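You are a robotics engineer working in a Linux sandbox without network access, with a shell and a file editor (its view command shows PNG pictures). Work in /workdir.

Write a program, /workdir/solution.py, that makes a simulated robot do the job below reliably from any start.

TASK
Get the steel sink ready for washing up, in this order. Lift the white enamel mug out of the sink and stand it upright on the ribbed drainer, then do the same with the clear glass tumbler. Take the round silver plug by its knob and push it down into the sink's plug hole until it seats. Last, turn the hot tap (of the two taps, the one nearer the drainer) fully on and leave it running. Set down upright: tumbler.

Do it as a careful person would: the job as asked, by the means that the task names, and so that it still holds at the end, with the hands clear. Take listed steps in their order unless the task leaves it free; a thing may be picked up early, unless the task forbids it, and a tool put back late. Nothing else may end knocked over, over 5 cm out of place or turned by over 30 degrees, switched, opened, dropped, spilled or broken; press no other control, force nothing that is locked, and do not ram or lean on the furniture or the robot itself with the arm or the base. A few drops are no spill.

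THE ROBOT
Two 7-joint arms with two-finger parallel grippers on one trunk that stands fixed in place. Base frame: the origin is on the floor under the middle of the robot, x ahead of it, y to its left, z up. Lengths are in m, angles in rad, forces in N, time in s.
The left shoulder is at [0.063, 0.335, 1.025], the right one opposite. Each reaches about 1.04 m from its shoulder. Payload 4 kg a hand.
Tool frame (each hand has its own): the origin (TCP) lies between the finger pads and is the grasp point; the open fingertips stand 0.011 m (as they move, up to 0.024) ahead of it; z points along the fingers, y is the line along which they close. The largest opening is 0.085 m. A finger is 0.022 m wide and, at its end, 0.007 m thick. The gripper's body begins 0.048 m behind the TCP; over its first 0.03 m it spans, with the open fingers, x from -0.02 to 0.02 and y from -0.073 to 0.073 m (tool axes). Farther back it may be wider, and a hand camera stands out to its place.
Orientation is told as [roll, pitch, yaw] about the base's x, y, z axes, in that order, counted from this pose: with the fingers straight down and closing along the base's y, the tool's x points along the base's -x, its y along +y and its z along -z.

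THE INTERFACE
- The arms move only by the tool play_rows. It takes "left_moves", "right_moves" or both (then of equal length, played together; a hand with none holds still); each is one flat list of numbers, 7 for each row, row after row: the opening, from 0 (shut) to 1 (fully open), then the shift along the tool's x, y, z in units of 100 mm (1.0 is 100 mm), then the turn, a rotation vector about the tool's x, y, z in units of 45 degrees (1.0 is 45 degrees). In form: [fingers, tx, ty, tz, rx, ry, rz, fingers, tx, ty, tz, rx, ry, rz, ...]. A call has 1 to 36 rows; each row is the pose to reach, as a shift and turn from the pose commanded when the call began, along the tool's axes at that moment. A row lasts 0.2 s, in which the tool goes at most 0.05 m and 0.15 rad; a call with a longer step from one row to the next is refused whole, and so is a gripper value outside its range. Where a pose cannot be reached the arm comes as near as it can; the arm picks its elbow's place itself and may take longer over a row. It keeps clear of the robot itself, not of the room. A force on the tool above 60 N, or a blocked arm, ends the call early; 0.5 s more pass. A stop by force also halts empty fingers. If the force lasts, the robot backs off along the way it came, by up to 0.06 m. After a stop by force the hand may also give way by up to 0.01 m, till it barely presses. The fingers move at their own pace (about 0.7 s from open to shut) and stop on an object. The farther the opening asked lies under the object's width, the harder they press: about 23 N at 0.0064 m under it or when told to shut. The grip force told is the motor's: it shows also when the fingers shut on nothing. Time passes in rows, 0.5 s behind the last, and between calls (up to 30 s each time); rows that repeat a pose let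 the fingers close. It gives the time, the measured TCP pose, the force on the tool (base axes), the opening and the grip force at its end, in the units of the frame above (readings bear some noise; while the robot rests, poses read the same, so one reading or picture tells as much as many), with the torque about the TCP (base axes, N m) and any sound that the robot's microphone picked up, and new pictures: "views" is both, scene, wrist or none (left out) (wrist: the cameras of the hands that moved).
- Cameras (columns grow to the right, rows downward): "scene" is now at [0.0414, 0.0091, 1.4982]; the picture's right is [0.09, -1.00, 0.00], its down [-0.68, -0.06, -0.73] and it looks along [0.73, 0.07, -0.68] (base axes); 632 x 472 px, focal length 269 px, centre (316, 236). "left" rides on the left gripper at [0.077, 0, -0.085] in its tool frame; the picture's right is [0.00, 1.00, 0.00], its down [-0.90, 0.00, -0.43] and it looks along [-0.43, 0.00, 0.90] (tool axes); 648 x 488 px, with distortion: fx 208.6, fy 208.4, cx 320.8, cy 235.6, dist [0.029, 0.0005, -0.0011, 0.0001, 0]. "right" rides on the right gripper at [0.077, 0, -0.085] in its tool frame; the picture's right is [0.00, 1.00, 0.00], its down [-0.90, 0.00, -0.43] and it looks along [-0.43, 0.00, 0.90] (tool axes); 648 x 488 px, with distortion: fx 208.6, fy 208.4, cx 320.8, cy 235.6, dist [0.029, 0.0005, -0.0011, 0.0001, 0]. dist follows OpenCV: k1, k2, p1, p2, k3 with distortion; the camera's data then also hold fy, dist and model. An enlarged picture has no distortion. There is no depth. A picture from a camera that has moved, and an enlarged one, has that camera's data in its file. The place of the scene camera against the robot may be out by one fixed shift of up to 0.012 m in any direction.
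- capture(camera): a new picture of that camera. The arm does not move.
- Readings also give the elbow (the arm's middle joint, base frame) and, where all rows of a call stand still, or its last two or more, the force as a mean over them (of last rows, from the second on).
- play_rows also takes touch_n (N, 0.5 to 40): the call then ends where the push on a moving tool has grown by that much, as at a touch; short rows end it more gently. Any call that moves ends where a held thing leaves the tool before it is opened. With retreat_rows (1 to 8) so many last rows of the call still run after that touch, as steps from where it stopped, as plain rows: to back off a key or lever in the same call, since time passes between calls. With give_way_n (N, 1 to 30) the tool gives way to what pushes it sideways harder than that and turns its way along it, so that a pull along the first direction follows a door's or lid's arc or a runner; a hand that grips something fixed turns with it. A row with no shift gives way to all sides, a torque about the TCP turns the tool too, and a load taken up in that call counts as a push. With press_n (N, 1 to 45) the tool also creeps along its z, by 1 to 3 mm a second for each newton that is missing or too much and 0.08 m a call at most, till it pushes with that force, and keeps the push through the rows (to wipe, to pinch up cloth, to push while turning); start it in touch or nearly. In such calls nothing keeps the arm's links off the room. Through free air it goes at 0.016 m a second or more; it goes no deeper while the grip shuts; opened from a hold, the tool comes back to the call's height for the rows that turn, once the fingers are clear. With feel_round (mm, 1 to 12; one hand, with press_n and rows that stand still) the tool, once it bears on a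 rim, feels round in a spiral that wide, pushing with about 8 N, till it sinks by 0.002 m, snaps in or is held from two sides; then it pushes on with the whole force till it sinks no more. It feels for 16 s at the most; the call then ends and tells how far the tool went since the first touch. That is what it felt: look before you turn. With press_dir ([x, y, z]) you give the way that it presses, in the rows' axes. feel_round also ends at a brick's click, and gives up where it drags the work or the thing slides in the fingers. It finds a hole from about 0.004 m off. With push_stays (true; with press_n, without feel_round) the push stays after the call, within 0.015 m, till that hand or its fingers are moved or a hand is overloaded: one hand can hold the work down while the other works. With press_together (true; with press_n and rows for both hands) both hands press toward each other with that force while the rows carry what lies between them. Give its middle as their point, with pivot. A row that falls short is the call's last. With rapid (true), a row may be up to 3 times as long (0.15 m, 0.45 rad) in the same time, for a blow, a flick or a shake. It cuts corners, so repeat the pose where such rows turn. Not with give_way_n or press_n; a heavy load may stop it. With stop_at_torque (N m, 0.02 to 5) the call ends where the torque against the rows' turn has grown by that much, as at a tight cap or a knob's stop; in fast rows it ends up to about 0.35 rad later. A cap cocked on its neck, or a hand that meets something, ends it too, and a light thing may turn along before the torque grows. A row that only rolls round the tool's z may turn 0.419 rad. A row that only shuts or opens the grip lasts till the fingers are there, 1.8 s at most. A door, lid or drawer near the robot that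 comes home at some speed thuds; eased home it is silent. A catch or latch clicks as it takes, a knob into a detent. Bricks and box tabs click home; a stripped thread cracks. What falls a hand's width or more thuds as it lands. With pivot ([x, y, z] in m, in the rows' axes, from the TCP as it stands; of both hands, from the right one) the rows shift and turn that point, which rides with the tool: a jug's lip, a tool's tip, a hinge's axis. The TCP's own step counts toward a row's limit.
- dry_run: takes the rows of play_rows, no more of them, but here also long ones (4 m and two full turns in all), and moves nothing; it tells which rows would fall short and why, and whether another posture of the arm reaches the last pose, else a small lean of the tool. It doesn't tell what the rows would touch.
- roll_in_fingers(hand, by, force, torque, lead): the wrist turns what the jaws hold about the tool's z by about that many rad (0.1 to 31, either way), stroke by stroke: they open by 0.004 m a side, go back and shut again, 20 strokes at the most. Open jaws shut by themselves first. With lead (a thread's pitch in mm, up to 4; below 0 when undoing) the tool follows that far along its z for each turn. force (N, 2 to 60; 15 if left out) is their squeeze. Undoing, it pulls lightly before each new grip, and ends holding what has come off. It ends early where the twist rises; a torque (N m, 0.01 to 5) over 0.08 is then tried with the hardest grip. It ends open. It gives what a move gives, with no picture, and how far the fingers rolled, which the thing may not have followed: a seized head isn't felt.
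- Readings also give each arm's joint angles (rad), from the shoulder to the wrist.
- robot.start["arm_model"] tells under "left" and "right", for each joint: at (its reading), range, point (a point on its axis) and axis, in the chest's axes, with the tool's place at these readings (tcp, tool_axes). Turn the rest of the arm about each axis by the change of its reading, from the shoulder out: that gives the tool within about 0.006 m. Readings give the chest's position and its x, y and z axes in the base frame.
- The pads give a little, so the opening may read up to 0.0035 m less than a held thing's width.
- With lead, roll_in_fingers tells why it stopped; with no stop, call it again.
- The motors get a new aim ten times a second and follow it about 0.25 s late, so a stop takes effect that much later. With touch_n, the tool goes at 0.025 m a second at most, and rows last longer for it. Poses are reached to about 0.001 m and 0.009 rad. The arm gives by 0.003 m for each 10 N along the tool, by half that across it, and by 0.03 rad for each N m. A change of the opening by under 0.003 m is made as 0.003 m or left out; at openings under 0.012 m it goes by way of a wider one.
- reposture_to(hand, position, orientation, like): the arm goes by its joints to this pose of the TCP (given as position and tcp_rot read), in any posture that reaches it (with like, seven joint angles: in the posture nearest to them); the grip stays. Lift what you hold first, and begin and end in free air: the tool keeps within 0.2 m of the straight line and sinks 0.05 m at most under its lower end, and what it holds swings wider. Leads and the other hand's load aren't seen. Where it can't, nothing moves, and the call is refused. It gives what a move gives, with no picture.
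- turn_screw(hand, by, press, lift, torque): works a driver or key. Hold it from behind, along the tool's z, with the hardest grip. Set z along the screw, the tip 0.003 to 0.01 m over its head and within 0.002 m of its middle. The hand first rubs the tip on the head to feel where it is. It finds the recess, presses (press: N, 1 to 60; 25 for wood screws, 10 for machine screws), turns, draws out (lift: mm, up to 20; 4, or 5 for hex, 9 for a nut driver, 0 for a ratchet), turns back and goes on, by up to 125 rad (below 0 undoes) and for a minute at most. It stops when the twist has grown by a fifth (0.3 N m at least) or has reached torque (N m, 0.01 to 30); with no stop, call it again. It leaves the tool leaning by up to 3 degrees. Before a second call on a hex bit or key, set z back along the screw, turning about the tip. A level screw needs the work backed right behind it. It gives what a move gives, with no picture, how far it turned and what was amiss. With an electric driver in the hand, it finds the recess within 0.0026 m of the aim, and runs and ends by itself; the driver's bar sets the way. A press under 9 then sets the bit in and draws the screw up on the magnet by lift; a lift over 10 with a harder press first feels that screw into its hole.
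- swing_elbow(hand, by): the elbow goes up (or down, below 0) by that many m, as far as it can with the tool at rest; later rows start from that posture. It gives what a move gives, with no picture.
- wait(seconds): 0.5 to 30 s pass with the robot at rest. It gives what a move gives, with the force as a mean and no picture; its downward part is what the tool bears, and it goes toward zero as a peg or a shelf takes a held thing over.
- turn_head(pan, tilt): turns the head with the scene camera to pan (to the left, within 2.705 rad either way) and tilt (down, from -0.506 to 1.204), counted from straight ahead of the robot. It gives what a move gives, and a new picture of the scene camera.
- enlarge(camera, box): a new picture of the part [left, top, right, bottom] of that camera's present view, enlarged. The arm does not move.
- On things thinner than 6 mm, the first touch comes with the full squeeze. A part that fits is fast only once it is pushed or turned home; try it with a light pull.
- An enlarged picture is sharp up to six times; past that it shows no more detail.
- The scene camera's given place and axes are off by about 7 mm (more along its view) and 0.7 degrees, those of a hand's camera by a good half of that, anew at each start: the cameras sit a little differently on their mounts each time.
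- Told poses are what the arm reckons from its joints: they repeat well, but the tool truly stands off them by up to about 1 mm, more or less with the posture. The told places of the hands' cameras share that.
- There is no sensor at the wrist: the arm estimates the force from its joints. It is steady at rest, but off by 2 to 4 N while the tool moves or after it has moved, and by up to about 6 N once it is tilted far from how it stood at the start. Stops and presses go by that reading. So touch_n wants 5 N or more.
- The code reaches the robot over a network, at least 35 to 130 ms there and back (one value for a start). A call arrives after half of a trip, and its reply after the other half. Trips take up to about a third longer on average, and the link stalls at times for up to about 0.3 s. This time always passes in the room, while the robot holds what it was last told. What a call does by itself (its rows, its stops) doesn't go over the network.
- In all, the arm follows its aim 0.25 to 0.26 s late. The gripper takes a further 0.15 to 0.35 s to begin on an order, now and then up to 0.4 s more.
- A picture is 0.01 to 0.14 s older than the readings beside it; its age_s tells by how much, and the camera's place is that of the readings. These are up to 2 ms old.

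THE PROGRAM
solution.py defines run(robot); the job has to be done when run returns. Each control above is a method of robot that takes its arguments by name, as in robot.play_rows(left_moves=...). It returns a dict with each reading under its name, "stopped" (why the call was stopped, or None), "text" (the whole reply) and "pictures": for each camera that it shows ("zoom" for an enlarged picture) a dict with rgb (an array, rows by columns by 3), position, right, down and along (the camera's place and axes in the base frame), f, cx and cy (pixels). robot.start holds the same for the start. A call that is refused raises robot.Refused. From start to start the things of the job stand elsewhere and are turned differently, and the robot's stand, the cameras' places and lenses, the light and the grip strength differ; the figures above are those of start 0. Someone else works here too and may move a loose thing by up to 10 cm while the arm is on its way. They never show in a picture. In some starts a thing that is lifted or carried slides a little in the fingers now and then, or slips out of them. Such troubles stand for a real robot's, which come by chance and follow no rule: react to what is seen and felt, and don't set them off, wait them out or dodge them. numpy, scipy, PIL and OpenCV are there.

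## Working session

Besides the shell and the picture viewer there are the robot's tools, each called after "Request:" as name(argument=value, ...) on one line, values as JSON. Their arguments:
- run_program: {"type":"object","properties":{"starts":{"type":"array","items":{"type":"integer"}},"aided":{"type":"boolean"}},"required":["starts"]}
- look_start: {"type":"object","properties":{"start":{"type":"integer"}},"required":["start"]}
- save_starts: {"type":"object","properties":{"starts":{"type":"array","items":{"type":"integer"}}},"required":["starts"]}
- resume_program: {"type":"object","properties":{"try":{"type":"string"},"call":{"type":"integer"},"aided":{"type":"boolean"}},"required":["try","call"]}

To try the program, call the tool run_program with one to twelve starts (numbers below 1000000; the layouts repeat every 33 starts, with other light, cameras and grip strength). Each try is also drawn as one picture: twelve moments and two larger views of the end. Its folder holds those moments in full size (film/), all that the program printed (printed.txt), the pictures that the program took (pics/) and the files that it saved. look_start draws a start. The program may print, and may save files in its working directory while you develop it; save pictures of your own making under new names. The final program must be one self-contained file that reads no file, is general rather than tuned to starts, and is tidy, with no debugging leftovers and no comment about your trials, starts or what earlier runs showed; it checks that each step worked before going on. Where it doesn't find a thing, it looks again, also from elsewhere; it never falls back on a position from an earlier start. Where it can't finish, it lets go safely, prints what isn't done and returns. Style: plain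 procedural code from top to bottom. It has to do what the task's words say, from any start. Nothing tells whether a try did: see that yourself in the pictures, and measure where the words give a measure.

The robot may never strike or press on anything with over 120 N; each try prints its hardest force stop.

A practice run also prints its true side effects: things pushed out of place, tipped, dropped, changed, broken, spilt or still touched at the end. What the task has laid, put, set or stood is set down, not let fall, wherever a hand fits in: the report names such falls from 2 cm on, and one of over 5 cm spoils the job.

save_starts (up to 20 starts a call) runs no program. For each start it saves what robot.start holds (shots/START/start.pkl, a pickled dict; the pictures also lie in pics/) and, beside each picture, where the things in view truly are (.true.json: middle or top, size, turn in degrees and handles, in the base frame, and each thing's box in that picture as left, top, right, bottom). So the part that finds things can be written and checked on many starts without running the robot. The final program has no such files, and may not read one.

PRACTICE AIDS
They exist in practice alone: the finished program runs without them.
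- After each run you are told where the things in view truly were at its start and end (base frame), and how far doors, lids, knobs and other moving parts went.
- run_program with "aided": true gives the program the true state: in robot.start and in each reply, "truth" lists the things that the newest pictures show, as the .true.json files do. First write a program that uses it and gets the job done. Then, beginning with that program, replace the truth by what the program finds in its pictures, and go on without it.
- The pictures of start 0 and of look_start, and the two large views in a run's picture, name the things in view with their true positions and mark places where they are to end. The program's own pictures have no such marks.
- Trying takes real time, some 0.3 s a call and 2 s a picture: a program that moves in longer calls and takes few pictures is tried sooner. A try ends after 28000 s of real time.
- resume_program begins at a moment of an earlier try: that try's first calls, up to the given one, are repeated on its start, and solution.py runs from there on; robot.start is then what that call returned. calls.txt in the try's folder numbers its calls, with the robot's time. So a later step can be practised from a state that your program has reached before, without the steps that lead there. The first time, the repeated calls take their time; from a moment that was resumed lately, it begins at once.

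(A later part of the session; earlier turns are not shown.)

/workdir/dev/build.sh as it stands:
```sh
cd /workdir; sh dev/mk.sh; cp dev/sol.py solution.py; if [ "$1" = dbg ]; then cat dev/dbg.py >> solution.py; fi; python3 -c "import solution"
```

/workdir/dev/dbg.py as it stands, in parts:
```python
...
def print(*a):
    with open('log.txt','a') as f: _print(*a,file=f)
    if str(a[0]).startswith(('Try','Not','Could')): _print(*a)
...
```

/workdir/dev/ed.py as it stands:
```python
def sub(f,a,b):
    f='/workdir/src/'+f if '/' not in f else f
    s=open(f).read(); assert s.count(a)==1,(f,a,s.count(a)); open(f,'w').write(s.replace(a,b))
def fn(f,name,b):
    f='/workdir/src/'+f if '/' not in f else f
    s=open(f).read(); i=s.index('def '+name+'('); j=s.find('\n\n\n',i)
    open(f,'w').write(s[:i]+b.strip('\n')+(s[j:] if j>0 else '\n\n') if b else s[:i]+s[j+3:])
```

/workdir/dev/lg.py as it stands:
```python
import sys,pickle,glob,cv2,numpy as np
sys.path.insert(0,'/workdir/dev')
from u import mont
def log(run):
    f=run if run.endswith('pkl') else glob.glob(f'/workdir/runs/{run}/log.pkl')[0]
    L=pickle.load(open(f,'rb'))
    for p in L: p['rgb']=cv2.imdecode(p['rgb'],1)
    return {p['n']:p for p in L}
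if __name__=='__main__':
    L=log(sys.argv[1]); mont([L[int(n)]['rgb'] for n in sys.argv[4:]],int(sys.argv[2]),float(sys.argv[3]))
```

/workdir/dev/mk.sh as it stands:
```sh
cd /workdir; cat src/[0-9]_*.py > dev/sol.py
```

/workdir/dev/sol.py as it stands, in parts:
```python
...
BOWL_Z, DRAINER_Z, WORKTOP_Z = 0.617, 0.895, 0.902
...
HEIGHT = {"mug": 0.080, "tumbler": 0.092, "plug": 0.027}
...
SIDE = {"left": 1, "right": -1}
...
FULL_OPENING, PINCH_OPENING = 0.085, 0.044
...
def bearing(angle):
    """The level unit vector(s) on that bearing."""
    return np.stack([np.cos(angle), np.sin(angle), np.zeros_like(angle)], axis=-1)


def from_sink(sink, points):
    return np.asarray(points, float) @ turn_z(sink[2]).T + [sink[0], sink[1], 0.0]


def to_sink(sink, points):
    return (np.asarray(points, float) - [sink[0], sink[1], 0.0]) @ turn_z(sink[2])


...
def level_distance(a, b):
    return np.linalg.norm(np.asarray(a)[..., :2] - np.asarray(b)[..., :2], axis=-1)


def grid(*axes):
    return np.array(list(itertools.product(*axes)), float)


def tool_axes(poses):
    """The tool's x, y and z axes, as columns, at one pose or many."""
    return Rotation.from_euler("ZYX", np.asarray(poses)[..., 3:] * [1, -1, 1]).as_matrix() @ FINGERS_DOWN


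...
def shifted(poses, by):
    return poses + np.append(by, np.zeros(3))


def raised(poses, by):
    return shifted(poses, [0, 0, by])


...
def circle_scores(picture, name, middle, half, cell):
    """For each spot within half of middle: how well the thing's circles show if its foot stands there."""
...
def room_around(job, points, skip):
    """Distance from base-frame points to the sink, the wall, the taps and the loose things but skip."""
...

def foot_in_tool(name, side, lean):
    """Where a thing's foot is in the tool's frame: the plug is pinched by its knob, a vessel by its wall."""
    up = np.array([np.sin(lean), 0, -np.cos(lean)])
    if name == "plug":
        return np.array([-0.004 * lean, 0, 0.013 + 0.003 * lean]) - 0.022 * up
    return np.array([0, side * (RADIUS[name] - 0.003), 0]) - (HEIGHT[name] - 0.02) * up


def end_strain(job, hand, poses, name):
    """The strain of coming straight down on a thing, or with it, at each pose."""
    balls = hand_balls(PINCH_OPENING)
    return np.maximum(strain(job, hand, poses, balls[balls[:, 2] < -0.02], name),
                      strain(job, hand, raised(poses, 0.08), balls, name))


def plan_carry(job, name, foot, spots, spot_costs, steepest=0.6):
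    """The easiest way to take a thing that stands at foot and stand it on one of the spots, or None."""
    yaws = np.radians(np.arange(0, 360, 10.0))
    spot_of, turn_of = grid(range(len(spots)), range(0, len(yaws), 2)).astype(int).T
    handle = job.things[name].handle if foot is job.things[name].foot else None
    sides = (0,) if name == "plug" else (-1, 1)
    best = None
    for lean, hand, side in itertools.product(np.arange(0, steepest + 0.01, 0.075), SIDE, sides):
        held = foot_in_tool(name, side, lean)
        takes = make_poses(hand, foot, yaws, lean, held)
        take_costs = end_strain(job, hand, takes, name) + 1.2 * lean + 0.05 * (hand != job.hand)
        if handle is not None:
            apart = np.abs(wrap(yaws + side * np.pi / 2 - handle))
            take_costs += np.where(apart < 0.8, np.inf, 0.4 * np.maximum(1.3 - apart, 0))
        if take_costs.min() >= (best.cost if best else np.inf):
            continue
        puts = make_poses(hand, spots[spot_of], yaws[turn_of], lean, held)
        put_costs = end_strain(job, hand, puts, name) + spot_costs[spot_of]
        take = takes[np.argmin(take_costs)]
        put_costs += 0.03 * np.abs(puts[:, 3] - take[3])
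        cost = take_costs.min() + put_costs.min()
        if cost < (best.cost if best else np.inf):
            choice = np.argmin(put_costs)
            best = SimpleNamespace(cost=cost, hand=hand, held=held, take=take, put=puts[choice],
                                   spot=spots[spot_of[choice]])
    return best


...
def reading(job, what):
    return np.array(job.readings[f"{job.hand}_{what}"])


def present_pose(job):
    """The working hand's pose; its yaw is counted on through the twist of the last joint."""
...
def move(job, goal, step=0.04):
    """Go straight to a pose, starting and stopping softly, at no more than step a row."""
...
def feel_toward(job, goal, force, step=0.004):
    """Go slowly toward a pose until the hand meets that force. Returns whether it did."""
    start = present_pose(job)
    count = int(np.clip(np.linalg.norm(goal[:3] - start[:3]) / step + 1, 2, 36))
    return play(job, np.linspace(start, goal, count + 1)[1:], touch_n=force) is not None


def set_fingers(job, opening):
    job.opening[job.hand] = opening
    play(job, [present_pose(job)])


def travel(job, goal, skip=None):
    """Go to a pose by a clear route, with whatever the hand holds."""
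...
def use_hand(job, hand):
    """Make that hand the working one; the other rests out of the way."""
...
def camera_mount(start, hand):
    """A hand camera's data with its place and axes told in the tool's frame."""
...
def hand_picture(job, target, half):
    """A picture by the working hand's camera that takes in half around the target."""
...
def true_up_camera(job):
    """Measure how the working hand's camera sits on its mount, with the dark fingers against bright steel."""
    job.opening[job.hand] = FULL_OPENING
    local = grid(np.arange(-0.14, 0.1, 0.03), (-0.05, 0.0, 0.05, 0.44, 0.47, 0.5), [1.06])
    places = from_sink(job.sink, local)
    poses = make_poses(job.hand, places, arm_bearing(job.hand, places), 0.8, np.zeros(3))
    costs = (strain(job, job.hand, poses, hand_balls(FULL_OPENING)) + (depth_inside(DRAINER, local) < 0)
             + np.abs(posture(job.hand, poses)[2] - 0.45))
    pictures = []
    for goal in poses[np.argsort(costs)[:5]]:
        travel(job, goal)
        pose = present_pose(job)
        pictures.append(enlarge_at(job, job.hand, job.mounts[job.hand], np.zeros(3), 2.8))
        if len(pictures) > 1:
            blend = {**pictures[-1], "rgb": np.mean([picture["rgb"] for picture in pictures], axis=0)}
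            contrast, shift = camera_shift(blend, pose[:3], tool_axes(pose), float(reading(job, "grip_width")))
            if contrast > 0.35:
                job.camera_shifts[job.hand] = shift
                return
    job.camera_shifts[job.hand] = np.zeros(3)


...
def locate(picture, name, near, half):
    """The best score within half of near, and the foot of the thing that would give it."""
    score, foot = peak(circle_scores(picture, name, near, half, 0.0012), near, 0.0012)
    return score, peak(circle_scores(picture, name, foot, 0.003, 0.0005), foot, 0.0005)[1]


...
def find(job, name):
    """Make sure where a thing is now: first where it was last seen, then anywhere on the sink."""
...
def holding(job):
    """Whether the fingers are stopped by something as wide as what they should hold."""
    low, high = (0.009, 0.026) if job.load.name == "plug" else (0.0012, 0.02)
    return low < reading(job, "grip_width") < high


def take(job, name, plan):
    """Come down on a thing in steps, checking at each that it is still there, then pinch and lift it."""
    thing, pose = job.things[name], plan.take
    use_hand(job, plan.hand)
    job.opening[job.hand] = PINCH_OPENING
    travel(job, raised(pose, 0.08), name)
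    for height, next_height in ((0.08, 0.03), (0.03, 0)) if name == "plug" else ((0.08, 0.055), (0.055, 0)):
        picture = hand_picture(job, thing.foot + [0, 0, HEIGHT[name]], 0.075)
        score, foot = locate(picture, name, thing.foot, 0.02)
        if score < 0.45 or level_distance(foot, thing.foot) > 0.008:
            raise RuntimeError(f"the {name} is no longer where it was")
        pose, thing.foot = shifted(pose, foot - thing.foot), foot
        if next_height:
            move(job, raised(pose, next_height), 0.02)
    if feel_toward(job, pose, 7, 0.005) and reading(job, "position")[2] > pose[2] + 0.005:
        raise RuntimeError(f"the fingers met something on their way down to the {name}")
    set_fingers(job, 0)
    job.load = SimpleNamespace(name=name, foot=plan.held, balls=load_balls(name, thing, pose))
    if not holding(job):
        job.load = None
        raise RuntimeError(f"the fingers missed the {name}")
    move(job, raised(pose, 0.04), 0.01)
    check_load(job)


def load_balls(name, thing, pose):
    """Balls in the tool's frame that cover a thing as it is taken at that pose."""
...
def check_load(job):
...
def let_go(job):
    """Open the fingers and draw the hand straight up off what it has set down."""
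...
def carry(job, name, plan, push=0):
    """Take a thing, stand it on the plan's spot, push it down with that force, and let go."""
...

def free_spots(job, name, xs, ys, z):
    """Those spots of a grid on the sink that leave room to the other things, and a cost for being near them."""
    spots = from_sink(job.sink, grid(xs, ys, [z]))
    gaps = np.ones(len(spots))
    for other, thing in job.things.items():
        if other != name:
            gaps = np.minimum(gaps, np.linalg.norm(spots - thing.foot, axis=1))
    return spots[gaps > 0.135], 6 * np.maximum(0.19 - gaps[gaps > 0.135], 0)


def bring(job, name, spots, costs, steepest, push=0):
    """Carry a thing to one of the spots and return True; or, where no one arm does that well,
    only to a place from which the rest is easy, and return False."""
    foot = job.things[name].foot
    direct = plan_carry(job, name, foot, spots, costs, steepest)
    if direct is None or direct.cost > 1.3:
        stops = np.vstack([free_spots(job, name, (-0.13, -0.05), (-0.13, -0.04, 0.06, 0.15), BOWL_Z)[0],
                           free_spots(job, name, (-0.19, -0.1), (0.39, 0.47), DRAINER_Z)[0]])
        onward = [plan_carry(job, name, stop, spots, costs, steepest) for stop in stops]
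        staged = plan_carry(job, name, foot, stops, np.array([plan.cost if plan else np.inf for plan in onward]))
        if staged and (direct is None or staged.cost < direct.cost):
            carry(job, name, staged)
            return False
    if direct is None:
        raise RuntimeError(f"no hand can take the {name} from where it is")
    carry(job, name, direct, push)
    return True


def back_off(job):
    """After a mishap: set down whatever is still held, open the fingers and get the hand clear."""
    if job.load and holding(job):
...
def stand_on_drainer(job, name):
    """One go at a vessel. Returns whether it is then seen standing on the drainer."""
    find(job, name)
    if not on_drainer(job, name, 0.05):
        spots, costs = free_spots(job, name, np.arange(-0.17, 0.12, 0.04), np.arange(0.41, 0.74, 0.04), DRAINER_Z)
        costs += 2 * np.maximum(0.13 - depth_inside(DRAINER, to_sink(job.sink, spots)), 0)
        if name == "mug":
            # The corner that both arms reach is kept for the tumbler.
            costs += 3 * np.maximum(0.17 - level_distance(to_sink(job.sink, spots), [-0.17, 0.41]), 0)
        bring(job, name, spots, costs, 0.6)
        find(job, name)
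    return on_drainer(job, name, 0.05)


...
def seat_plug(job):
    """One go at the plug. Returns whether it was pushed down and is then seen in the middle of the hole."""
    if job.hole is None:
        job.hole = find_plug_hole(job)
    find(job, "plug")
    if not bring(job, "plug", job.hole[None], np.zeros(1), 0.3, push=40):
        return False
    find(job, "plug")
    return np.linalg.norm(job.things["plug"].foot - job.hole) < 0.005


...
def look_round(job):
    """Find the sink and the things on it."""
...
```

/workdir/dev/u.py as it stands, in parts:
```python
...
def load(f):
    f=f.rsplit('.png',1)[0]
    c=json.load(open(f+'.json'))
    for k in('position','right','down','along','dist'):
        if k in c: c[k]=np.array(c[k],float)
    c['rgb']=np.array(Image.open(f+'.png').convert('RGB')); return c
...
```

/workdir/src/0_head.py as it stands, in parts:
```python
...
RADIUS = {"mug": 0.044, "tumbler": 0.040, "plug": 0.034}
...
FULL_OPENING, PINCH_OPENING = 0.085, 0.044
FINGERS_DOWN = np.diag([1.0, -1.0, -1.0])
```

```bash
cd /workdir && grep -A22 'Trying' runs/016_start30/printed.txt | grep -v -e inspect | cut -c1-230; grep -B6 -A12 'pic#100' runs/018_start23/log.txt | cut -c1-200
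```

```text
Trying again: the plug is no longer where it was.
  177 set_fingers 0.044 -> None at [ 0.797   0.2202  0.9607 -0.1796  0.379   0.002 ] F [-0.2 -1.4  1.2] w 0.0445 el 1.2961
  180 feel_toward [ 0.797   0.2202  1.0207 -0.1796  0.379   0.002 ] 20 0.005 -> False at [ 0.7972  0.2203  1.021  -0.1796  0.381   0.002 ] F [-0.6 -1.6 -0.7] w 0.0445 el 1.301
  183 set_fingers 0.085 -> None at [0.7524 0.2184 1.0677 0.0016 0.298  0.    ] F [-0.7 -1.3  1.2] w 0.085 el 1.318
  183 locate pic#100 plug [0.8007 0.2189 0.895 ] 0.03 -> (0.2491, [0.807  0.2327 0.895 ]) ERR [-53.   37.7   0.5] tilt 0 yaw 166.0
  190 locate pic#106 plug [0.8621 0.1937 0.895 ] 0.03 -> (0.8018, [0.8614 0.1942 0.895 ]) ERR [ 1.4 -0.8  0.5] tilt 0 yaw 166.0
  190 plan_carry plug [0.8614 0.1942 0.895 ] [[ 0.7291 -0.2281  0.617 ]] [0.] 0.3 -> None 
  190 plan_carry plug [0.8614 0.1942 0.895 ] arr(8, 3) [0.0627 0.0684 0.0648 0.0718 0.0623 0.0693 0.0697 0.0637] -> {cost=0.7373 hand=left held=[-0.0131  0.      0.0336] take=[ 0.8559  0.1951  0.9307 -0.1745  0.525   0.    ] put=[
  191 locate pic#108 plug [0.8614 0.1942 0.895 ] 0.02 -> (0.8851, [0.8614 0.1942 0.895 ]) ERR [ 1.4 -0.8  0.5] tilt 0 yaw 166.0
  193 locate pic#110 plug [0.8614 0.1942 0.895 ] 0.02 -> (0.9326, [0.8607 0.1949 0.895 ]) ERR [ 0.7 -0.1  0.5] tilt 0 yaw 166.0
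  195 feel_toward [ 0.8552  0.1958  0.9307 -0.1745  0.525   0.    ] 7 0.005 -> False at [ 0.8546  0.1961  0.9307 -0.1676  0.529  -0.005 ] F [-1.2 -0.4  0.3] w 0.0445 el 1.268
  197 set_fingers 0 -> None at [ 0.8549  0.1961  0.9314 -0.1676  0.527  -0.007 ] F [0.9 0.3 1.4] w 0.0199 el 1.267
    carry 113 199 [0.8551, 0.1959, 0.9699] 0.0199 20.7
  199 locate pic#114 plug [0.8604 0.195  0.9342] 0.015 -> (0.59, [0.8609 0.195  0.9342]) ERR [1.9 0.  0.7] tilt 1 yaw 167.0
    carry 115 203 [0.6886, -0.0932, 1.0301] 0.0199 20.7
    carry 116 206 [0.6781, -0.17, 0.7017] 0.0199 20.9
  206 locate pic#117 plug [ 0.6824 -0.1734  0.666 ] 0.015 -> (0.6239, [ 0.6822 -0.1734  0.666 ]) ERR [ 1.2 -0.4  0.5] tilt 1 yaw 136.0
    carry 118 208 [0.6759, -0.1692, 0.6732] 0.0199 20.5
    carry 119 210 [0.6764, -0.1698, 0.6532] 0.0199 20.9
  210 feel_toward [ 0.6761 -0.1695  0.6377 -0.6981  0.525   0.    ] 6 0.003 -> True at [ 0.6764 -0.1698  0.6532 -0.6946  0.531   0.    ] F [-0.1  0.4  2.1] w 0.0199 el 1.1339
    carry 120 212 [0.6764, -0.1698, 0.6532] 0.0378 0.0
  192 plan_carry plug [0.6484 0.1611 0.895 ] arr(9, 3) arr(9,) -> {cost=0.08061 hand=left held=[-0.     0.     0.035] take=[ 0.6484  0.1611  0.93   -0.3491  0.      0.    ] put=[ 0.6009 -0.0267  0.652
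  194 locate pic#94 plug [0.6484 0.1611 0.895 ] 0.02 -> (0.868, [0.6479 0.1611 0.895 ]) ERR [0.9 1.1 0.5] tilt 0 yaw -99.0
  196 locate pic#96 plug [0.6479 0.1611 0.895 ] 0.02 -> (0.8762, [0.6484 0.1606 0.895 ]) ERR [1.4 0.6 0.5] tilt 0 yaw -99.0
  198 feel_toward [ 0.6484  0.1606  0.93   -0.3491  0.      0.    ] 7 0.005 -> False at [ 0.6479  0.161   0.9297 -0.3436  0.005   0.002 ] F [-1.5 -2.2  1. ] w 0.0437 el 1.314
  200 set_fingers 0 -> None at [ 0.6481  0.1611  0.9299 -0.3456 -0.     -0.003 ] F [-1.  -1.7 -0.5] w 0.0204 el 1.3129
    carry 99 202 [0.6484, 0.1613, 0.9698] 0.0204 35.1
  202 locate pic#100 plug [0.6484 0.1612 0.9348] 0.015 -> (0.4745, [0.6386 0.1648 0.9348]) ERR [-9.4  3.8 -0.7] tilt 0 yaw -98.0
    carry 101 204 [0.6489, 0.1604, 1.0311] 0.0204 34.9
    carry 102 207 [0.6001, -0.0271, 0.8983] 0.0204 34.6
    carry 103 210 [0.6, -0.0271, 0.7025] 0.0204 34.5
  210 locate pic#104 plug [ 0.6001 -0.0271  0.6675] 0.015 -> (0.5687, [ 0.6006 -0.0259  0.6675]) ERR [1.6 1.1 0. ] tilt 0 yaw -99.0
    carry 105 212 [0.6011, -0.0256, 0.6723] 0.0204 34.4
    carry 106 214 [0.6011, -0.0267, 0.6519] 0.0204 35.0
  214 feel_toward [ 0.6009 -0.0267  0.637  -0.3491  0.      0.    ] 6 0.003 -> True at [ 0.6011 -0.0267  0.6519 -0.3506 -0.002  -0.002 ] F [-2.5 -1.5  1.8] w 0.0204 el 1.1538
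    carry 107 216 [0.6011, -0.0266, 0.6519] 0.0376 0.0
  216 set_fingers 0.038 -> None at [ 0.6011 -0.0266  0.6519 -0.3506 -0.002  -0.002 ] F [-2.1 -1.3  1.2] w 0.0376 el 1.1541
  218 feel_toward [ 0.6011 -0.0267  0.6819 -0.3506 -0.002  -0.002 ] 20 0.005 -> False at [ 0.6006 -0.0265  0.6821 -0.3506 -0.002  -0.002 ] F [-0.7  0.4  0.2] w 0.0376 el 1.1749
  220 set_fingers 0.044 -> None at [ 0.6016 -0.0269  0.7317 -0.3506 -0.002  -0.002 ] F [-0.7 -1.1  0.1] w 0.0437 el 1.2042
  223 set_fingers 0.085 -> None at [ 0.5638 -0.0266  0.8088  0.0036  0.002   0.    ] F [-1.5 -1.6  0.7] w 0.0853 el 1.268
```

```bash
cd /workdir/dev && cat > exp1.py <<'EOF'

def run(robot):
    job = SimpleNamespace(robot=robot, readings=robot.start, hand=None, load=None,
                          opening=dict.fromkeys(SIDE, FULL_OPENING),
                          mounts={hand: camera_mount(robot.start, hand) for hand in SIDE}, camera_shifts={},
                          sink=None, hole=None, tap_shut=None, things={})
    look_round(job)
    for name,ys in (('tumbler',(-0.14,-0.12)),('mug',(0.06,0.1)),('plug',(.45,.5))):
      for k,lean in enumerate((.7,.8,.9,1.0)):
        LEANS[:]=[lean]
        try:
            find(job,name)
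            stops=from_sink(job.sink,grid([.03 if k%2==0 else .12],ys,[DRAINER_Z if name=='plug' else BOWL_Z]))
            carry(job,name,plan_carry(job,name,job.things[name].foot,stops,np.zeros(2)))
        except Exception as e:
            print('Try',name,lean,e); back_off(job)
LEANS=[0]
EOF
sh mk.sh; cd ..; sed 's/np.arange(0, steepest + 0.01, 0.075)/LEANS/' dev/sol.py | cat - dev/exp1.py dev/dbg.py > solution.py
```

```text
(no output)
```

Request:
run_program(starts=[9,6], aided=true)

```text
start 9: the program ran to its end; ended at 348 s after 214 calls; force stops 0; side effects: none; picture: runs/019_start9/film.png
truly, at the start (base frame, m): enamel mug middle [0.872, -0.13, 0.657], turned 19.0 degrees; catering sink drainer top [0.725, 0.345, 0.895], turned -90.0 degrees; tumbler middle [0.783, -0.282, 0.663], turned -44.0 degrees; plug middle [0.607, 0.319, 0.908], turned 131.0 degrees; catering sink plug hole top [0.73, -0.228, 0.617], turned -90.0 degrees; hot tap head middle [0.99, -0.138, 1.073], turned to 0.0 degrees (shut 0.0, open 85.0)
truly, at the end (base frame, m): enamel mug middle [0.864, -0.14, 0.657], turned 12.0 degrees; catering sink drainer top [0.725, 0.345, 0.895], turned -90.0 degrees; tumbler middle [0.758, -0.357, 0.663], turned -64.0 degrees; plug middle [0.846, 0.268, 0.908], turned 152.0 degrees; catering sink plug hole top [0.73, -0.228, 0.617], turned -90.0 degrees; hot tap head middle [0.99, -0.138, 1.073], turned to 0.0 degrees (shut 0.0, open 85.0)
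truly, parts that move: hot tap head turns from 0 (shut) to 85 (open) degrees: 0 at the start, 0 to 0 on the way, 0 at the end; cold tap head turns from 0 (shut) to 85 (open) degrees: 0 at the start, 0 to 0 on the way, 0 at the end
Try tumbler 0.8 the fingers met something on their way down to the tumbler
Try tumbler 0.9 the fingers met something on their way down to the tumbler
Try tumbler 1.0 the fingers met something on their way down to the tumbler
Try mug 0.9 the fingers met something on their way down to the mug
Try mug 1.0 the fingers met something on their way down to the mug

start 6: the program ran to its end; ended at 353 s after 227 calls; force stops 0; side effects: none; picture: runs/019_start6/film.png
truly, at the start (base frame, m): enamel mug middle [0.872, -0.146, 0.657], turned 146.0 degrees; catering sink drainer top [0.725, 0.295, 0.895], turned -90.0 degrees; tumbler middle [0.801, -0.438, 0.663], turned 89.0 degrees; plug middle [0.58, 0.327, 0.908], turned 57.0 degrees; catering sink plug hole top [0.73, -0.278, 0.617], turned -90.0 degrees; hot tap head middle [0.99, -0.188, 1.073], turned to 0.0 degrees (shut 0.0, open 85.0)
truly, at the end (base frame, m): enamel mug middle [0.858, -0.211, 0.657], turned -148.0 degrees; catering sink drainer top [0.725, 0.295, 0.895], turned -90.0 degrees; tumbler middle [0.765, -0.391, 0.663], turned 117.0 degrees; plug middle [0.849, 0.169, 0.908], turned 27.0 degrees; catering sink plug hole top [0.73, -0.278, 0.617], turned -90.0 degrees; hot tap head middle [0.99, -0.188, 1.073], turned to 0.0 degrees (shut 0.0, open 85.0)
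truly, parts that move: hot tap head turns from 0 (shut) to 85 (open) degrees: 0 at the start, 0 to 0 on the way, 0 at the end; glasswasher start button slides from 0 (shut) to 2 (open) mm: -0 at the start, -0 to -0 on the way, -0 at the end; cold tap head turns from 0 (shut) to 85 (open) degrees: 0 at the start, 0 to 0 on the way, 0 at the end
Try tumbler 0.8 the fingers met something on their way down to the tumbler
Try tumbler 0.9 the fingers met something on their way down to the tumbler
Try tumbler 1.0 the fingers met something on their way down to the tumbler
Try mug 0.9 the fingers met something on their way down to the mug
Try mug 1.0 the fingers met something on their way down to the mug
```

```bash
cd /workdir && sh dev/build.sh dbg; cat > dev/tilt.sh <<'EOF'
for f in $2; do awk -v f=$f -v m=$1 '/feel_toward.* 7 0.005 -> True/{split($0,x,"[][]"); split(x[2],p," "); split(x[4],q," "); print "  met at",(q[3]-p[3])*1000,"lean",p[5]} /set_fingers 0 ->/{g=$0} /locate/ && / 0.015 /{t=$(NF-2); if(prev!=g){a=t; prev=g} else if(t>=m||a>=m){split(g,x,"[][]"); split(x[2],p," "); split(x[5],w," "); n=split($0,e,"[][]"); print substr(f,6,11),$3,$4,"lean",p[5],"w",w[2],"tilt",a,t,"grip",ff, "err",e[n-1]}} /    carry/{ff=$NF}' $f; done
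EOF
sh dev/tilt.sh 0 "runs/019*/log.txt"
```

```text
019_start6/ pic#55 tumbler lean 0.702 w 0.0095 tilt 12 12 grip 42.9 err -7.4  0.   3.7
  met at 5.4 lean 0.8
  met at 11.2 lean 0.9
  met at 15.7 lean 1.
019_start6/ pic#106 mug lean 0.694 w 0.0109 tilt 9 9 grip 42.6 err -5.   2.7  3.7
019_start6/ pic#125 mug lean 0.796 w 0.0175 tilt 12 22 grip 42.6 err -18.6  -4.8  13.1
  met at 9.7 lean 0.9
  met at 13.5 lean 1.
019_start6/ pic#168 plug lean 0.704 w 0.0206 tilt 1 1 grip 42.9 err 0.3 0.7 0.1
019_start6/ pic#186 plug lean 0.803 w 0.0203 tilt 0 1 grip 42.7 err  0.2  0.2 -0.6
019_start6/ pic#204 plug lean 0.897 w 0.0206 tilt 1 0 grip 42.4 err  0.7  0.4 -0.6
019_start6/ pic#222 plug lean 0.998 w 0.0206 tilt 0 1 grip 42.9 err -0.2  1.6  0.1
019_start9/ pic#47 tumbler lean 0.688 w 0.0112 tilt 14 14 grip 35.5 err -9.4  4.1  3.7
  met at 6.7 lean 0.8
  met at 11.6 lean 0.9
  met at 14.8 lean 1.
019_start9/ pic#96 mug lean 0.702 w 0.0112 tilt 7 7 grip 35.5 err -1.7 -0.4  1.1
019_start9/ pic#114 mug lean 0.796 w 0.0168 tilt 9 8 grip 35.6 err -4.2  2.5  2.2
  met at 9.1 lean 0.9
  met at 13.5 lean 1.
019_start9/ pic#155 plug lean 0.704 w 0.0208 tilt 0 0 grip 35.7 err  1.5 -0.3  2.2
019_start9/ pic#173 plug lean 0.799 w 0.02 tilt 1 1 grip 35.5 err  0.5 -0.3  0.7
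019_start9/ pic#191 plug lean 0.899 w 0.02 tilt 0 0 grip 35.7 err  0.1 -0.3 -0.4
019_start9/ pic#209 plug lean 0.997 w 0.0204 tilt 1 0 grip 35.4 err -0.3 -0.3 -0.4
```

```bash
cd /workdir && python3 - <<'EOF'
import re,glob
for f in sorted(glob.glob('runs/016_*/printed.txt')+glob.glob('runs/01[78]_*/log.txt')):
    o=[]; cur=[]
    for l in open(f):
        if 'set_fingers 0 ->' in l: cur=[]; o.append(cur); lean=float(l.split('[')[1].split()[4])
        m=re.search(r'locate pic#(\d+) ([a-z ]+) \[.*?\] 0.015 -> \(([-\d.]+),.*ERR \[(.*?)\] tilt (\d+)',l)
        if m: cur.append((m[2],m[1],round(lean,1),float(m[4].split()[2]),int(m[5])))
    s=[f'{c[0][0]}#{c[0][1]} L{c[0][2]} dz {c[0][3]}>{c[-1][3]} t {c[0][4]}>{c[-1][4]}' for c in o if c and c[-1][3]>(2 if c[0][0]=='plug' else 3.5)]
    if s: print(f.split('/')[1],s)
EOF
```

```text
016_start4 ['mug#45 L0.6 dz 26.9>27.6 t 7>6', 'plug#124 L0.3 dz 5.4>4.6 t 1>0']
017_start18 ['plug#95 L0.0 dz 0.8>3.8 t 0>0']
017_start19 ['mug#87 L0.4 dz 6.7>7.6 t 9>13', 'tumbler#110 L0.0 dz 1.7>4.4 t 4>4', 'plug#136 L-0.0 dz 0.3>4.3 t 0>0']
017_start5 ['plug#102 L-0.0 dz -0.4>3.9 t 1>0']
018_start18 ['tumbler#70 L0.6 dz 16.3>15.9 t 3>3']
018_start21 ['mug#48 L0.4 dz 3.0>5.4 t 2>8']
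018_start23 ['mug#48 L0.6 dz 7.6>8.0 t 11>11', 'tumbler#73 L0.6 dz 3.5>3.8 t 6>18']
018_start27 ['tumbler#71 L0.0 dz 2.6>4.9 t 4>4', 'tumbler#96 L0.0 dz 8.0>13.6 t 5>4']
018_start28 ['tumbler#76 L0.3 dz 1.3>7.9 t 3>6']
```

```bash
cd /workdir/dev && cat > t12.py <<'EOF'
from lg import *
from sol import *
import os
drops=np.arange(-.004,.033,.004); R=[]
for r in sorted(glob.glob('/workdir/runs/01[6789]_*')):
    L=log(os.path.basename(r))
    for n,p in L.items():
        if not p['load'] or p['load']['name']=='plug': continue
        name=p['load']['name']; t=p['truth']['enamel mug' if name=='mug' else name]
        foot=p['pose'][:3]+tool_axes(p['pose'])@p['load']['foot']
        s=np.array([circle_scores(p,name,foot-[0,0,d],.015,.001).max() for d in drops])
        R.append((round(1000*(foot[2]+HEIGHT[name]/2-t['centre'][2])),round(1000*drops[s.argmax()]),round(float(s.max()),2),round(float(s[:4].max()),2),t.get('tilt'),name,round(float(p['pose'][4]),1),os.path.basename(r),n))
print(len(R),min(x[2] for x in R))
for x in sorted(R):
    if x[0]>6 or x[1]>8: print(*x)
EOF
python3 t12.py
```

```text
162 0.51
0 12 0.63 0.61 2 mug -0.0 016_start29 51
1 12 0.57 0.55 2 mug -0.0 017_start5 49
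1 12 0.63 0.61 2 mug -0.0 016_start29 48
1 12 0.64 0.63 2 mug 0.4 018_start25 44
2 12 0.65 0.62 2 mug 0.6 016_start1 48
2 12 0.65 0.63 2 mug 0.6 016_start1 45
2 12 0.65 0.65 2 mug 0.5 016_start11 44
2 12 0.66 0.64 4 tumbler 0.5 016_start29 72
2 12 0.69 0.66 2 mug 0.4 016_start3 53
2 12 0.71 0.7 4 tumbler 0.6 016_start16 89
2 16 0.66 0.53 3 mug 0.3 017_start14 51
2 20 0.65 0.46 5 mug 0.3 017_start14 54
3 12 0.61 0.56 4 tumbler 0.5 016_start29 69
3 12 0.61 0.57 4 tumbler 0.6 016_start16 86
3 12 0.64 0.61 3 mug 0.5 016_start31 40
3 12 0.65 0.61 4 mug 0.5 016_start31 37
5 12 0.68 0.65 8 mug 0.5 018_start21 51
7 8 0.65 0.65 9 mug 0.4 017_start19 87
8 0 0.67 0.67 11 mug 0.6 018_start23 48
8 4 0.67 0.67 12 mug 0.8 019_start6 123
8 4 0.68 0.68 11 mug 0.6 018_start23 51
8 8 0.65 0.65 13 mug 0.5 017_start19 90
8 12 0.62 0.53 5 tumbler -0.0 018_start27 96
8 16 0.73 0.57 6 tumbler 0.3 018_start28 79
13 12 0.65 0.62 22 mug 0.8 019_start6 125
14 20 0.68 0.43 4 tumbler -0.0 018_start27 101
16 16 0.66 0.5 3 tumbler 0.6 018_start18 73
16 20 0.55 0.5 3 tumbler 0.6 018_start18 70
27 32 0.62 0.39 7 mug 0.6 016_start4 45
28 32 0.64 0.27 6 mug 0.6 016_start4 49
```

```bash
cd /workdir/dev && python3 - <<'EOF'
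from ed import *
fn('3_plan.py','foot_in_tool','''
def foot_in_tool(name, side, lean):
    """Where a thing's foot is in the tool's frame: the plug is pinched by its knob, a vessel by its wall."""
    up = np.array([np.sin(lean), 0, -np.cos(lean)])
    if name == "plug":
        return np.array([-0.004 * lean, 0, 0.013 + 0.003 * lean]) - 0.022 * up
    under_rim = 0.02 - 0.05 * max(lean - STEEPEST_LIFT, 0)
    return np.array([0, side * (RADIUS[name] - 0.003), 0]) - (HEIGHT[name] - under_rim) * up
''')
sub('0_head.py','''FINGERS_DOWN =''','''# How far the fingers may lean to push the plug home, to lift a vessel, and to pinch anything at all.
STEEPEST_PUSH, STEEPEST_LIFT, STEEPEST_PINCH = 0.3, 0.6, 1.05
FINGERS_DOWN =''')
sub('3_plan.py','spot_costs, steepest=0.6)','spot_costs, steepest)')
fn('6_task.py','take','''
def pinch(job, name, plan):
    """Come down on a thing in steps, checking at each that it is still there, and shut the fingers on it."""
    thing, pose = job.things[name], plan.take
    use_hand(job, plan.hand)
    job.opening[job.hand] = PINCH_OPENING
    travel(job, raised(pose, 0.08), name)
    for next_height in (0.03 if name == "plug" else 0.055, None):
        picture = hand_picture(job, thing.foot + [0, 0, HEIGHT[name]], 0.075)
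        score, foot = locate(picture, name, thing.foot, 0.02)
        if score < 0.45 or level_distance(foot, thing.foot) > 0.008:
            raise RuntimeError(f"the {name} is no longer where it was")
        pose, thing.foot = shifted(pose, foot - thing.foot), foot
        if next_height:
            move(job, raised(pose, next_height), 0.02)
    if feel_toward(job, pose, 7, 0.005) and reading(job, "position")[2] > pose[2] + 0.005:
        raise RuntimeError(f"the fingers met something on their way down to the {name}")
    set_fingers(job, 0)
    job.load = SimpleNamespace(name=name, foot=plan.held, balls=load_balls(name, thing, pose))
    if not holding(job):
        job.load = None
        raise RuntimeError(f"the fingers missed the {name}")
''')
fn('6_task.py','check_load','''
def lift(job):
    """Lift the load a little, and make sure that it is still held, a vessel by more than the very fingertips."""
    name = job.load.name
    move(job, raised(present_pose(job), 0.04), 0.01)
    if not holding(job):
        raise RuntimeError(f"the {name} slipped out of the fingers")
    if name != "plug":
        foot = load_foot(job)
        picture = hand_picture(job, foot + [0, 0, HEIGHT[name]], 0.07)
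        sag = max(np.arange(0, 0.037, 0.004),
                  key=lambda by: circle_scores(picture, name, foot - [0, 0, by], 0.015, 0.001).max())
        if sag > 0.022:
            raise RuntimeError(f"the {name} has slid down to the fingertips")


def load_foot(job):
    pose = present_pose(job)
    return pose[:3] + tool_axes(pose) @ job.load.foot
''')
sub('6_task.py','''    pose = present_pose(job)
    foot = pose[:3] + tool_axes(pose) @ job.load.foot
    foot[2] = BOWL_Z''','''    foot = load_foot(job)
    foot[2] = BOWL_Z''')
sub('6_task.py','''    take(job, name, plan)
    travel(job, raised(plan.put, 0.05))
    check_load(job)
    move(job, raised(plan.put, 0.02), 0.01)
''','''    pinch(job, name, plan)
    lift(job)
    travel(job, raised(plan.put, 0.04))
''')
sub('6_task.py','''def free_spots(''','''def slide_nearer(job, name):
    """Draw a thing that only far-leaning fingers can pinch a little way toward the front of the bowl."""
    foot = job.things[name].foot
    plan = plan_carry(job, name, foot, foot[None], np.zeros(1), STEEPEST_PINCH)
    if plan is None:
        raise RuntimeError(f"no hand can take the {name} from where it is")
    ways = 0.08 * bearing(np.radians(np.arange(0, 360, 15.0)))
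    room = np.min([room_around(job, foot + part * ways + [0, 0, 0.07], name) for part in (0.5, 1)], axis=0)
    costs = (end_strain(job, plan.hand, plan.take + np.pad(ways, ((0, 0), (0, 3))), name) - 100 * room
             + 10 * level_distance(to_sink(job.sink, foot + ways), [-0.1, 0.05]))
    if np.isinf(costs.min()):
        raise RuntimeError(f"there is no room to draw the {name} nearer")
    pinch(job, name, plan)
    feel_toward(job, shifted(present_pose(job), ways[np.argmin(costs)] + [0, 0, 0.002]), 12, 0.005)
    let_go(job)


def free_spots(''')
fn('6_task.py','bring','''
def bring(job, name, spots, costs, steepest, push=0):
    """Carry a thing to one of the spots and return True; or, where no one arm does that well,
    only to a place from which the rest is easier, and return False."""
    foot = job.things[name].foot
    direct = plan_carry(job, name, foot, spots, costs, steepest)
    if direct is None or direct.cost > 1.3:
        stops = np.vstack([free_spots(job, name, (-0.13, -0.05), (-0.13, -0.04, 0.06, 0.15), BOWL_Z)[0],
                           free_spots(job, name, (-0.19, -0.1), (0.39, 0.47), DRAINER_Z)[0]])
        onward = [plan_carry(job, name, stop, spots, costs, steepest) for stop in stops]
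        staged = plan_carry(job, name, foot, stops, np.array([plan.cost if plan else np.inf for plan in onward]),
                            STEEPEST_PINCH if name == "plug" else STEEPEST_LIFT)
        if staged and (direct is None or staged.cost < direct.cost):
            carry(job, name, staged)
            return False
    if direct is None:
        slide_nearer(job, name)
        return False
    carry(job, name, direct, push)
    return True
''')
sub('6_task.py','spots, costs, 0.6)','spots, costs, STEEPEST_LIFT)')
sub('6_task.py','np.zeros(1), 0.3, push=40','np.zeros(1), STEEPEST_PUSH, push=40')
EOF
cat > exp2.py <<'EOF'

_real_look=look_round
def shove(job,name,xy):
    goal=from_sink(job.sink,[*xy,BOWL_Z])
    find(job,name)
    near=goal+0.07*(from_sink(job.sink,[-.03,0,BOWL_Z])-goal)/level_distance(goal,from_sink(job.sink,[-.03,0,BOWL_Z]))
    carry(job,name,plan_carry(job,name,job.things[name].foot,near[None],np.zeros(1),.7)); find(job,name)
    f=job.things[name].foot; job.things[name].foot=goal
    plan=plan_carry(job,name,goal,goal[None],np.zeros(1),1.05); job.things[name].foot=f
    plan.take=shifted(plan.take,f-goal); pinch(job,name,plan)
    feel_toward(job, shifted(present_pose(job), goal-f + [0, 0, 0.002]), 12, 0.005); let_go(job)
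def look_round(job):
    _real_look(job)
    k=int(round(job.things['plug'].foot[0]*100))
    a,b={61:((-.21,-.232),(.16,.03)),58:((.16,-.22),(.155,.2)),72:((.162,-.1),(-.205,.225))}[k]
    for n,xy in (('tumbler',a),('mug',b)):
        try: shove(job,n,xy)
        except Exception as e: print('Try shove',n,repr(e)); back_off(job)
    print('Try: set up',job.readings['clock']); return _real_look(job)
EOF
sh mk.sh; cd ..; cat dev/sol.py dev/exp2.py dev/dbg.py > solution.py
```

```text
(no output)
```

Request:
run_program(starts=[9,6,3], aided=true)

```text
start 9: the program ran to its end; ended at 471 s after 239 calls; force stops 0; side effects: none; picture: runs/020_start9/film.png
truly, at the start (base frame, m): enamel mug middle [0.872, -0.13, 0.657], turned 19.0 degrees; catering sink drainer top [0.725, 0.345, 0.895], turned -90.0 degrees; tumbler middle [0.783, -0.282, 0.663], turned -44.0 degrees; plug middle [0.607, 0.319, 0.908], turned 131.0 degrees; catering sink plug hole top [0.73, -0.228, 0.617], turned -90.0 degrees; hot tap head middle [0.99, -0.138, 1.073], turned to 0.0 degrees (shut 0.0, open 85.0)
truly, at the end (base frame, m): enamel mug middle [0.731, 0.18, 0.935], turned 39.0 degrees; catering sink drainer top [0.725, 0.345, 0.895], turned -90.0 degrees; tumbler middle [0.676, 0.498, 0.941], turned -86.0 degrees; plug middle [0.731, -0.229, 0.63], turned 81.0 degrees; catering sink plug hole top [0.73, -0.228, 0.617], turned -90.0 degrees; hot tap head middle [0.99, -0.138, 1.073], turned to 85.0 degrees (shut 0.0, open 85.0)
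truly, parts that move: hot tap head turns from 0 (shut) to 85 (open) degrees: 0 at the start, 0 to 85 on the way, 85 at the end; cold tap head turns from 0 (shut) to 85 (open) degrees: 0 at the start, 0 to 0 on the way, 0 at the end
Try: set up 166.6

start 6: the program ran to its end; ended at 416 s after 228 calls; force stops 0; side effects: none; picture: runs/020_start6/film.png
truly, at the start (base frame, m): enamel mug middle [0.872, -0.146, 0.657], turned 146.0 degrees; catering sink drainer top [0.725, 0.295, 0.895], turned -90.0 degrees; tumbler middle [0.801, -0.438, 0.663], turned 89.0 degrees; plug middle [0.58, 0.327, 0.908], turned 57.0 degrees; catering sink plug hole top [0.73, -0.278, 0.617], turned -90.0 degrees; hot tap head middle [0.99, -0.188, 1.073], turned to 0.0 degrees (shut 0.0, open 85.0)
truly, at the end (base frame, m): enamel mug middle [0.731, 0.167, 0.935], turned -175.0 degrees; catering sink drainer top [0.725, 0.295, 0.895], turned -90.0 degrees; tumbler middle [0.557, 0.132, 0.941], turned 80.0 degrees; plug middle [0.729, -0.277, 0.63], turned 6.0 degrees; catering sink plug hole top [0.73, -0.278, 0.617], turned -90.0 degrees; hot tap head middle [0.99, -0.188, 1.073], turned to 85.0 degrees (shut 0.0, open 85.0); glasswasher start button middle [0.482, 0.83, 1.061], slid to -0.0 (shut 0.0, open 0.002)
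truly, parts that move: hot tap head turns from 0 (shut) to 85 (open) degrees: 0 at the start, 0 to 85 on the way, 85 at the end; glasswasher start button slides from 0 (shut) to 2 (open) mm: -0 at the start, -0 to -0 on the way, -0 at the end; cold tap head turns from 0 (shut) to 85 (open) degrees: 0 at the start, 0 to 0 on the way, 0 at the end
Try: set up 176.3

start 3: the program ran to its end; ended at 382 s after 179 calls; force stops 0; side effects: none; picture: runs/020_start3/film.png
truly, at the start (base frame, m): enamel mug middle [0.797, -0.01, 0.657], turned 140.0 degrees; catering sink drainer top [0.725, 0.445, 0.895], turned -90.0 degrees; tumbler middle [0.862, -0.363, 0.663], turned 53.0 degrees; plug middle [0.72, 0.374, 0.908], turned -137.0 degrees; catering sink plug hole top [0.73, -0.128, 0.617], turned -90.0 degrees; hot tap head middle [0.99, -0.038, 1.073], turned to 0.0 degrees (shut 0.0, open 85.0)
truly, at the end (base frame, m): enamel mug middle [0.581, 0.552, 0.935], turned -156.0 degrees; catering sink drainer top [0.725, 0.445, 0.895], turned -90.0 degrees; tumbler middle [0.553, 0.284, 0.941], turned 89.0 degrees; plug middle [0.731, -0.128, 0.63], turned -179.0 degrees; catering sink plug hole top [0.73, -0.128, 0.617], turned -90.0 degrees; hot tap head middle [0.99, -0.038, 1.073], turned to 85.0 degrees (shut 0.0, open 85.0)
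truly, parts that move: hot tap head turns from 0 (shut) to 85 (open) degrees: 0 at the start, 0 to 85 on the way, 85 at the end; cold tap head turns from 0 (shut) to 85 (open) degrees: 0 at the start, 0 to 0 on the way, 0 at the end
Try shove tumbler RuntimeError('the tumbler is no longer where it was')
Try: set up 136.1
```

```bash
cd /workdir && ls && ls runs | tail -20
```

```text
dev
pics
runs
shots
solution.py
src
start0
view
017_start6
017_start7
017_start9
018_start18
018_start20
018_start21
018_start22
018_start23
018_start25
018_start26
018_start27
018_start28
018_start32
018_start45
018_start64
019_start6
019_start9
020_start3
020_start6
020_start9
```

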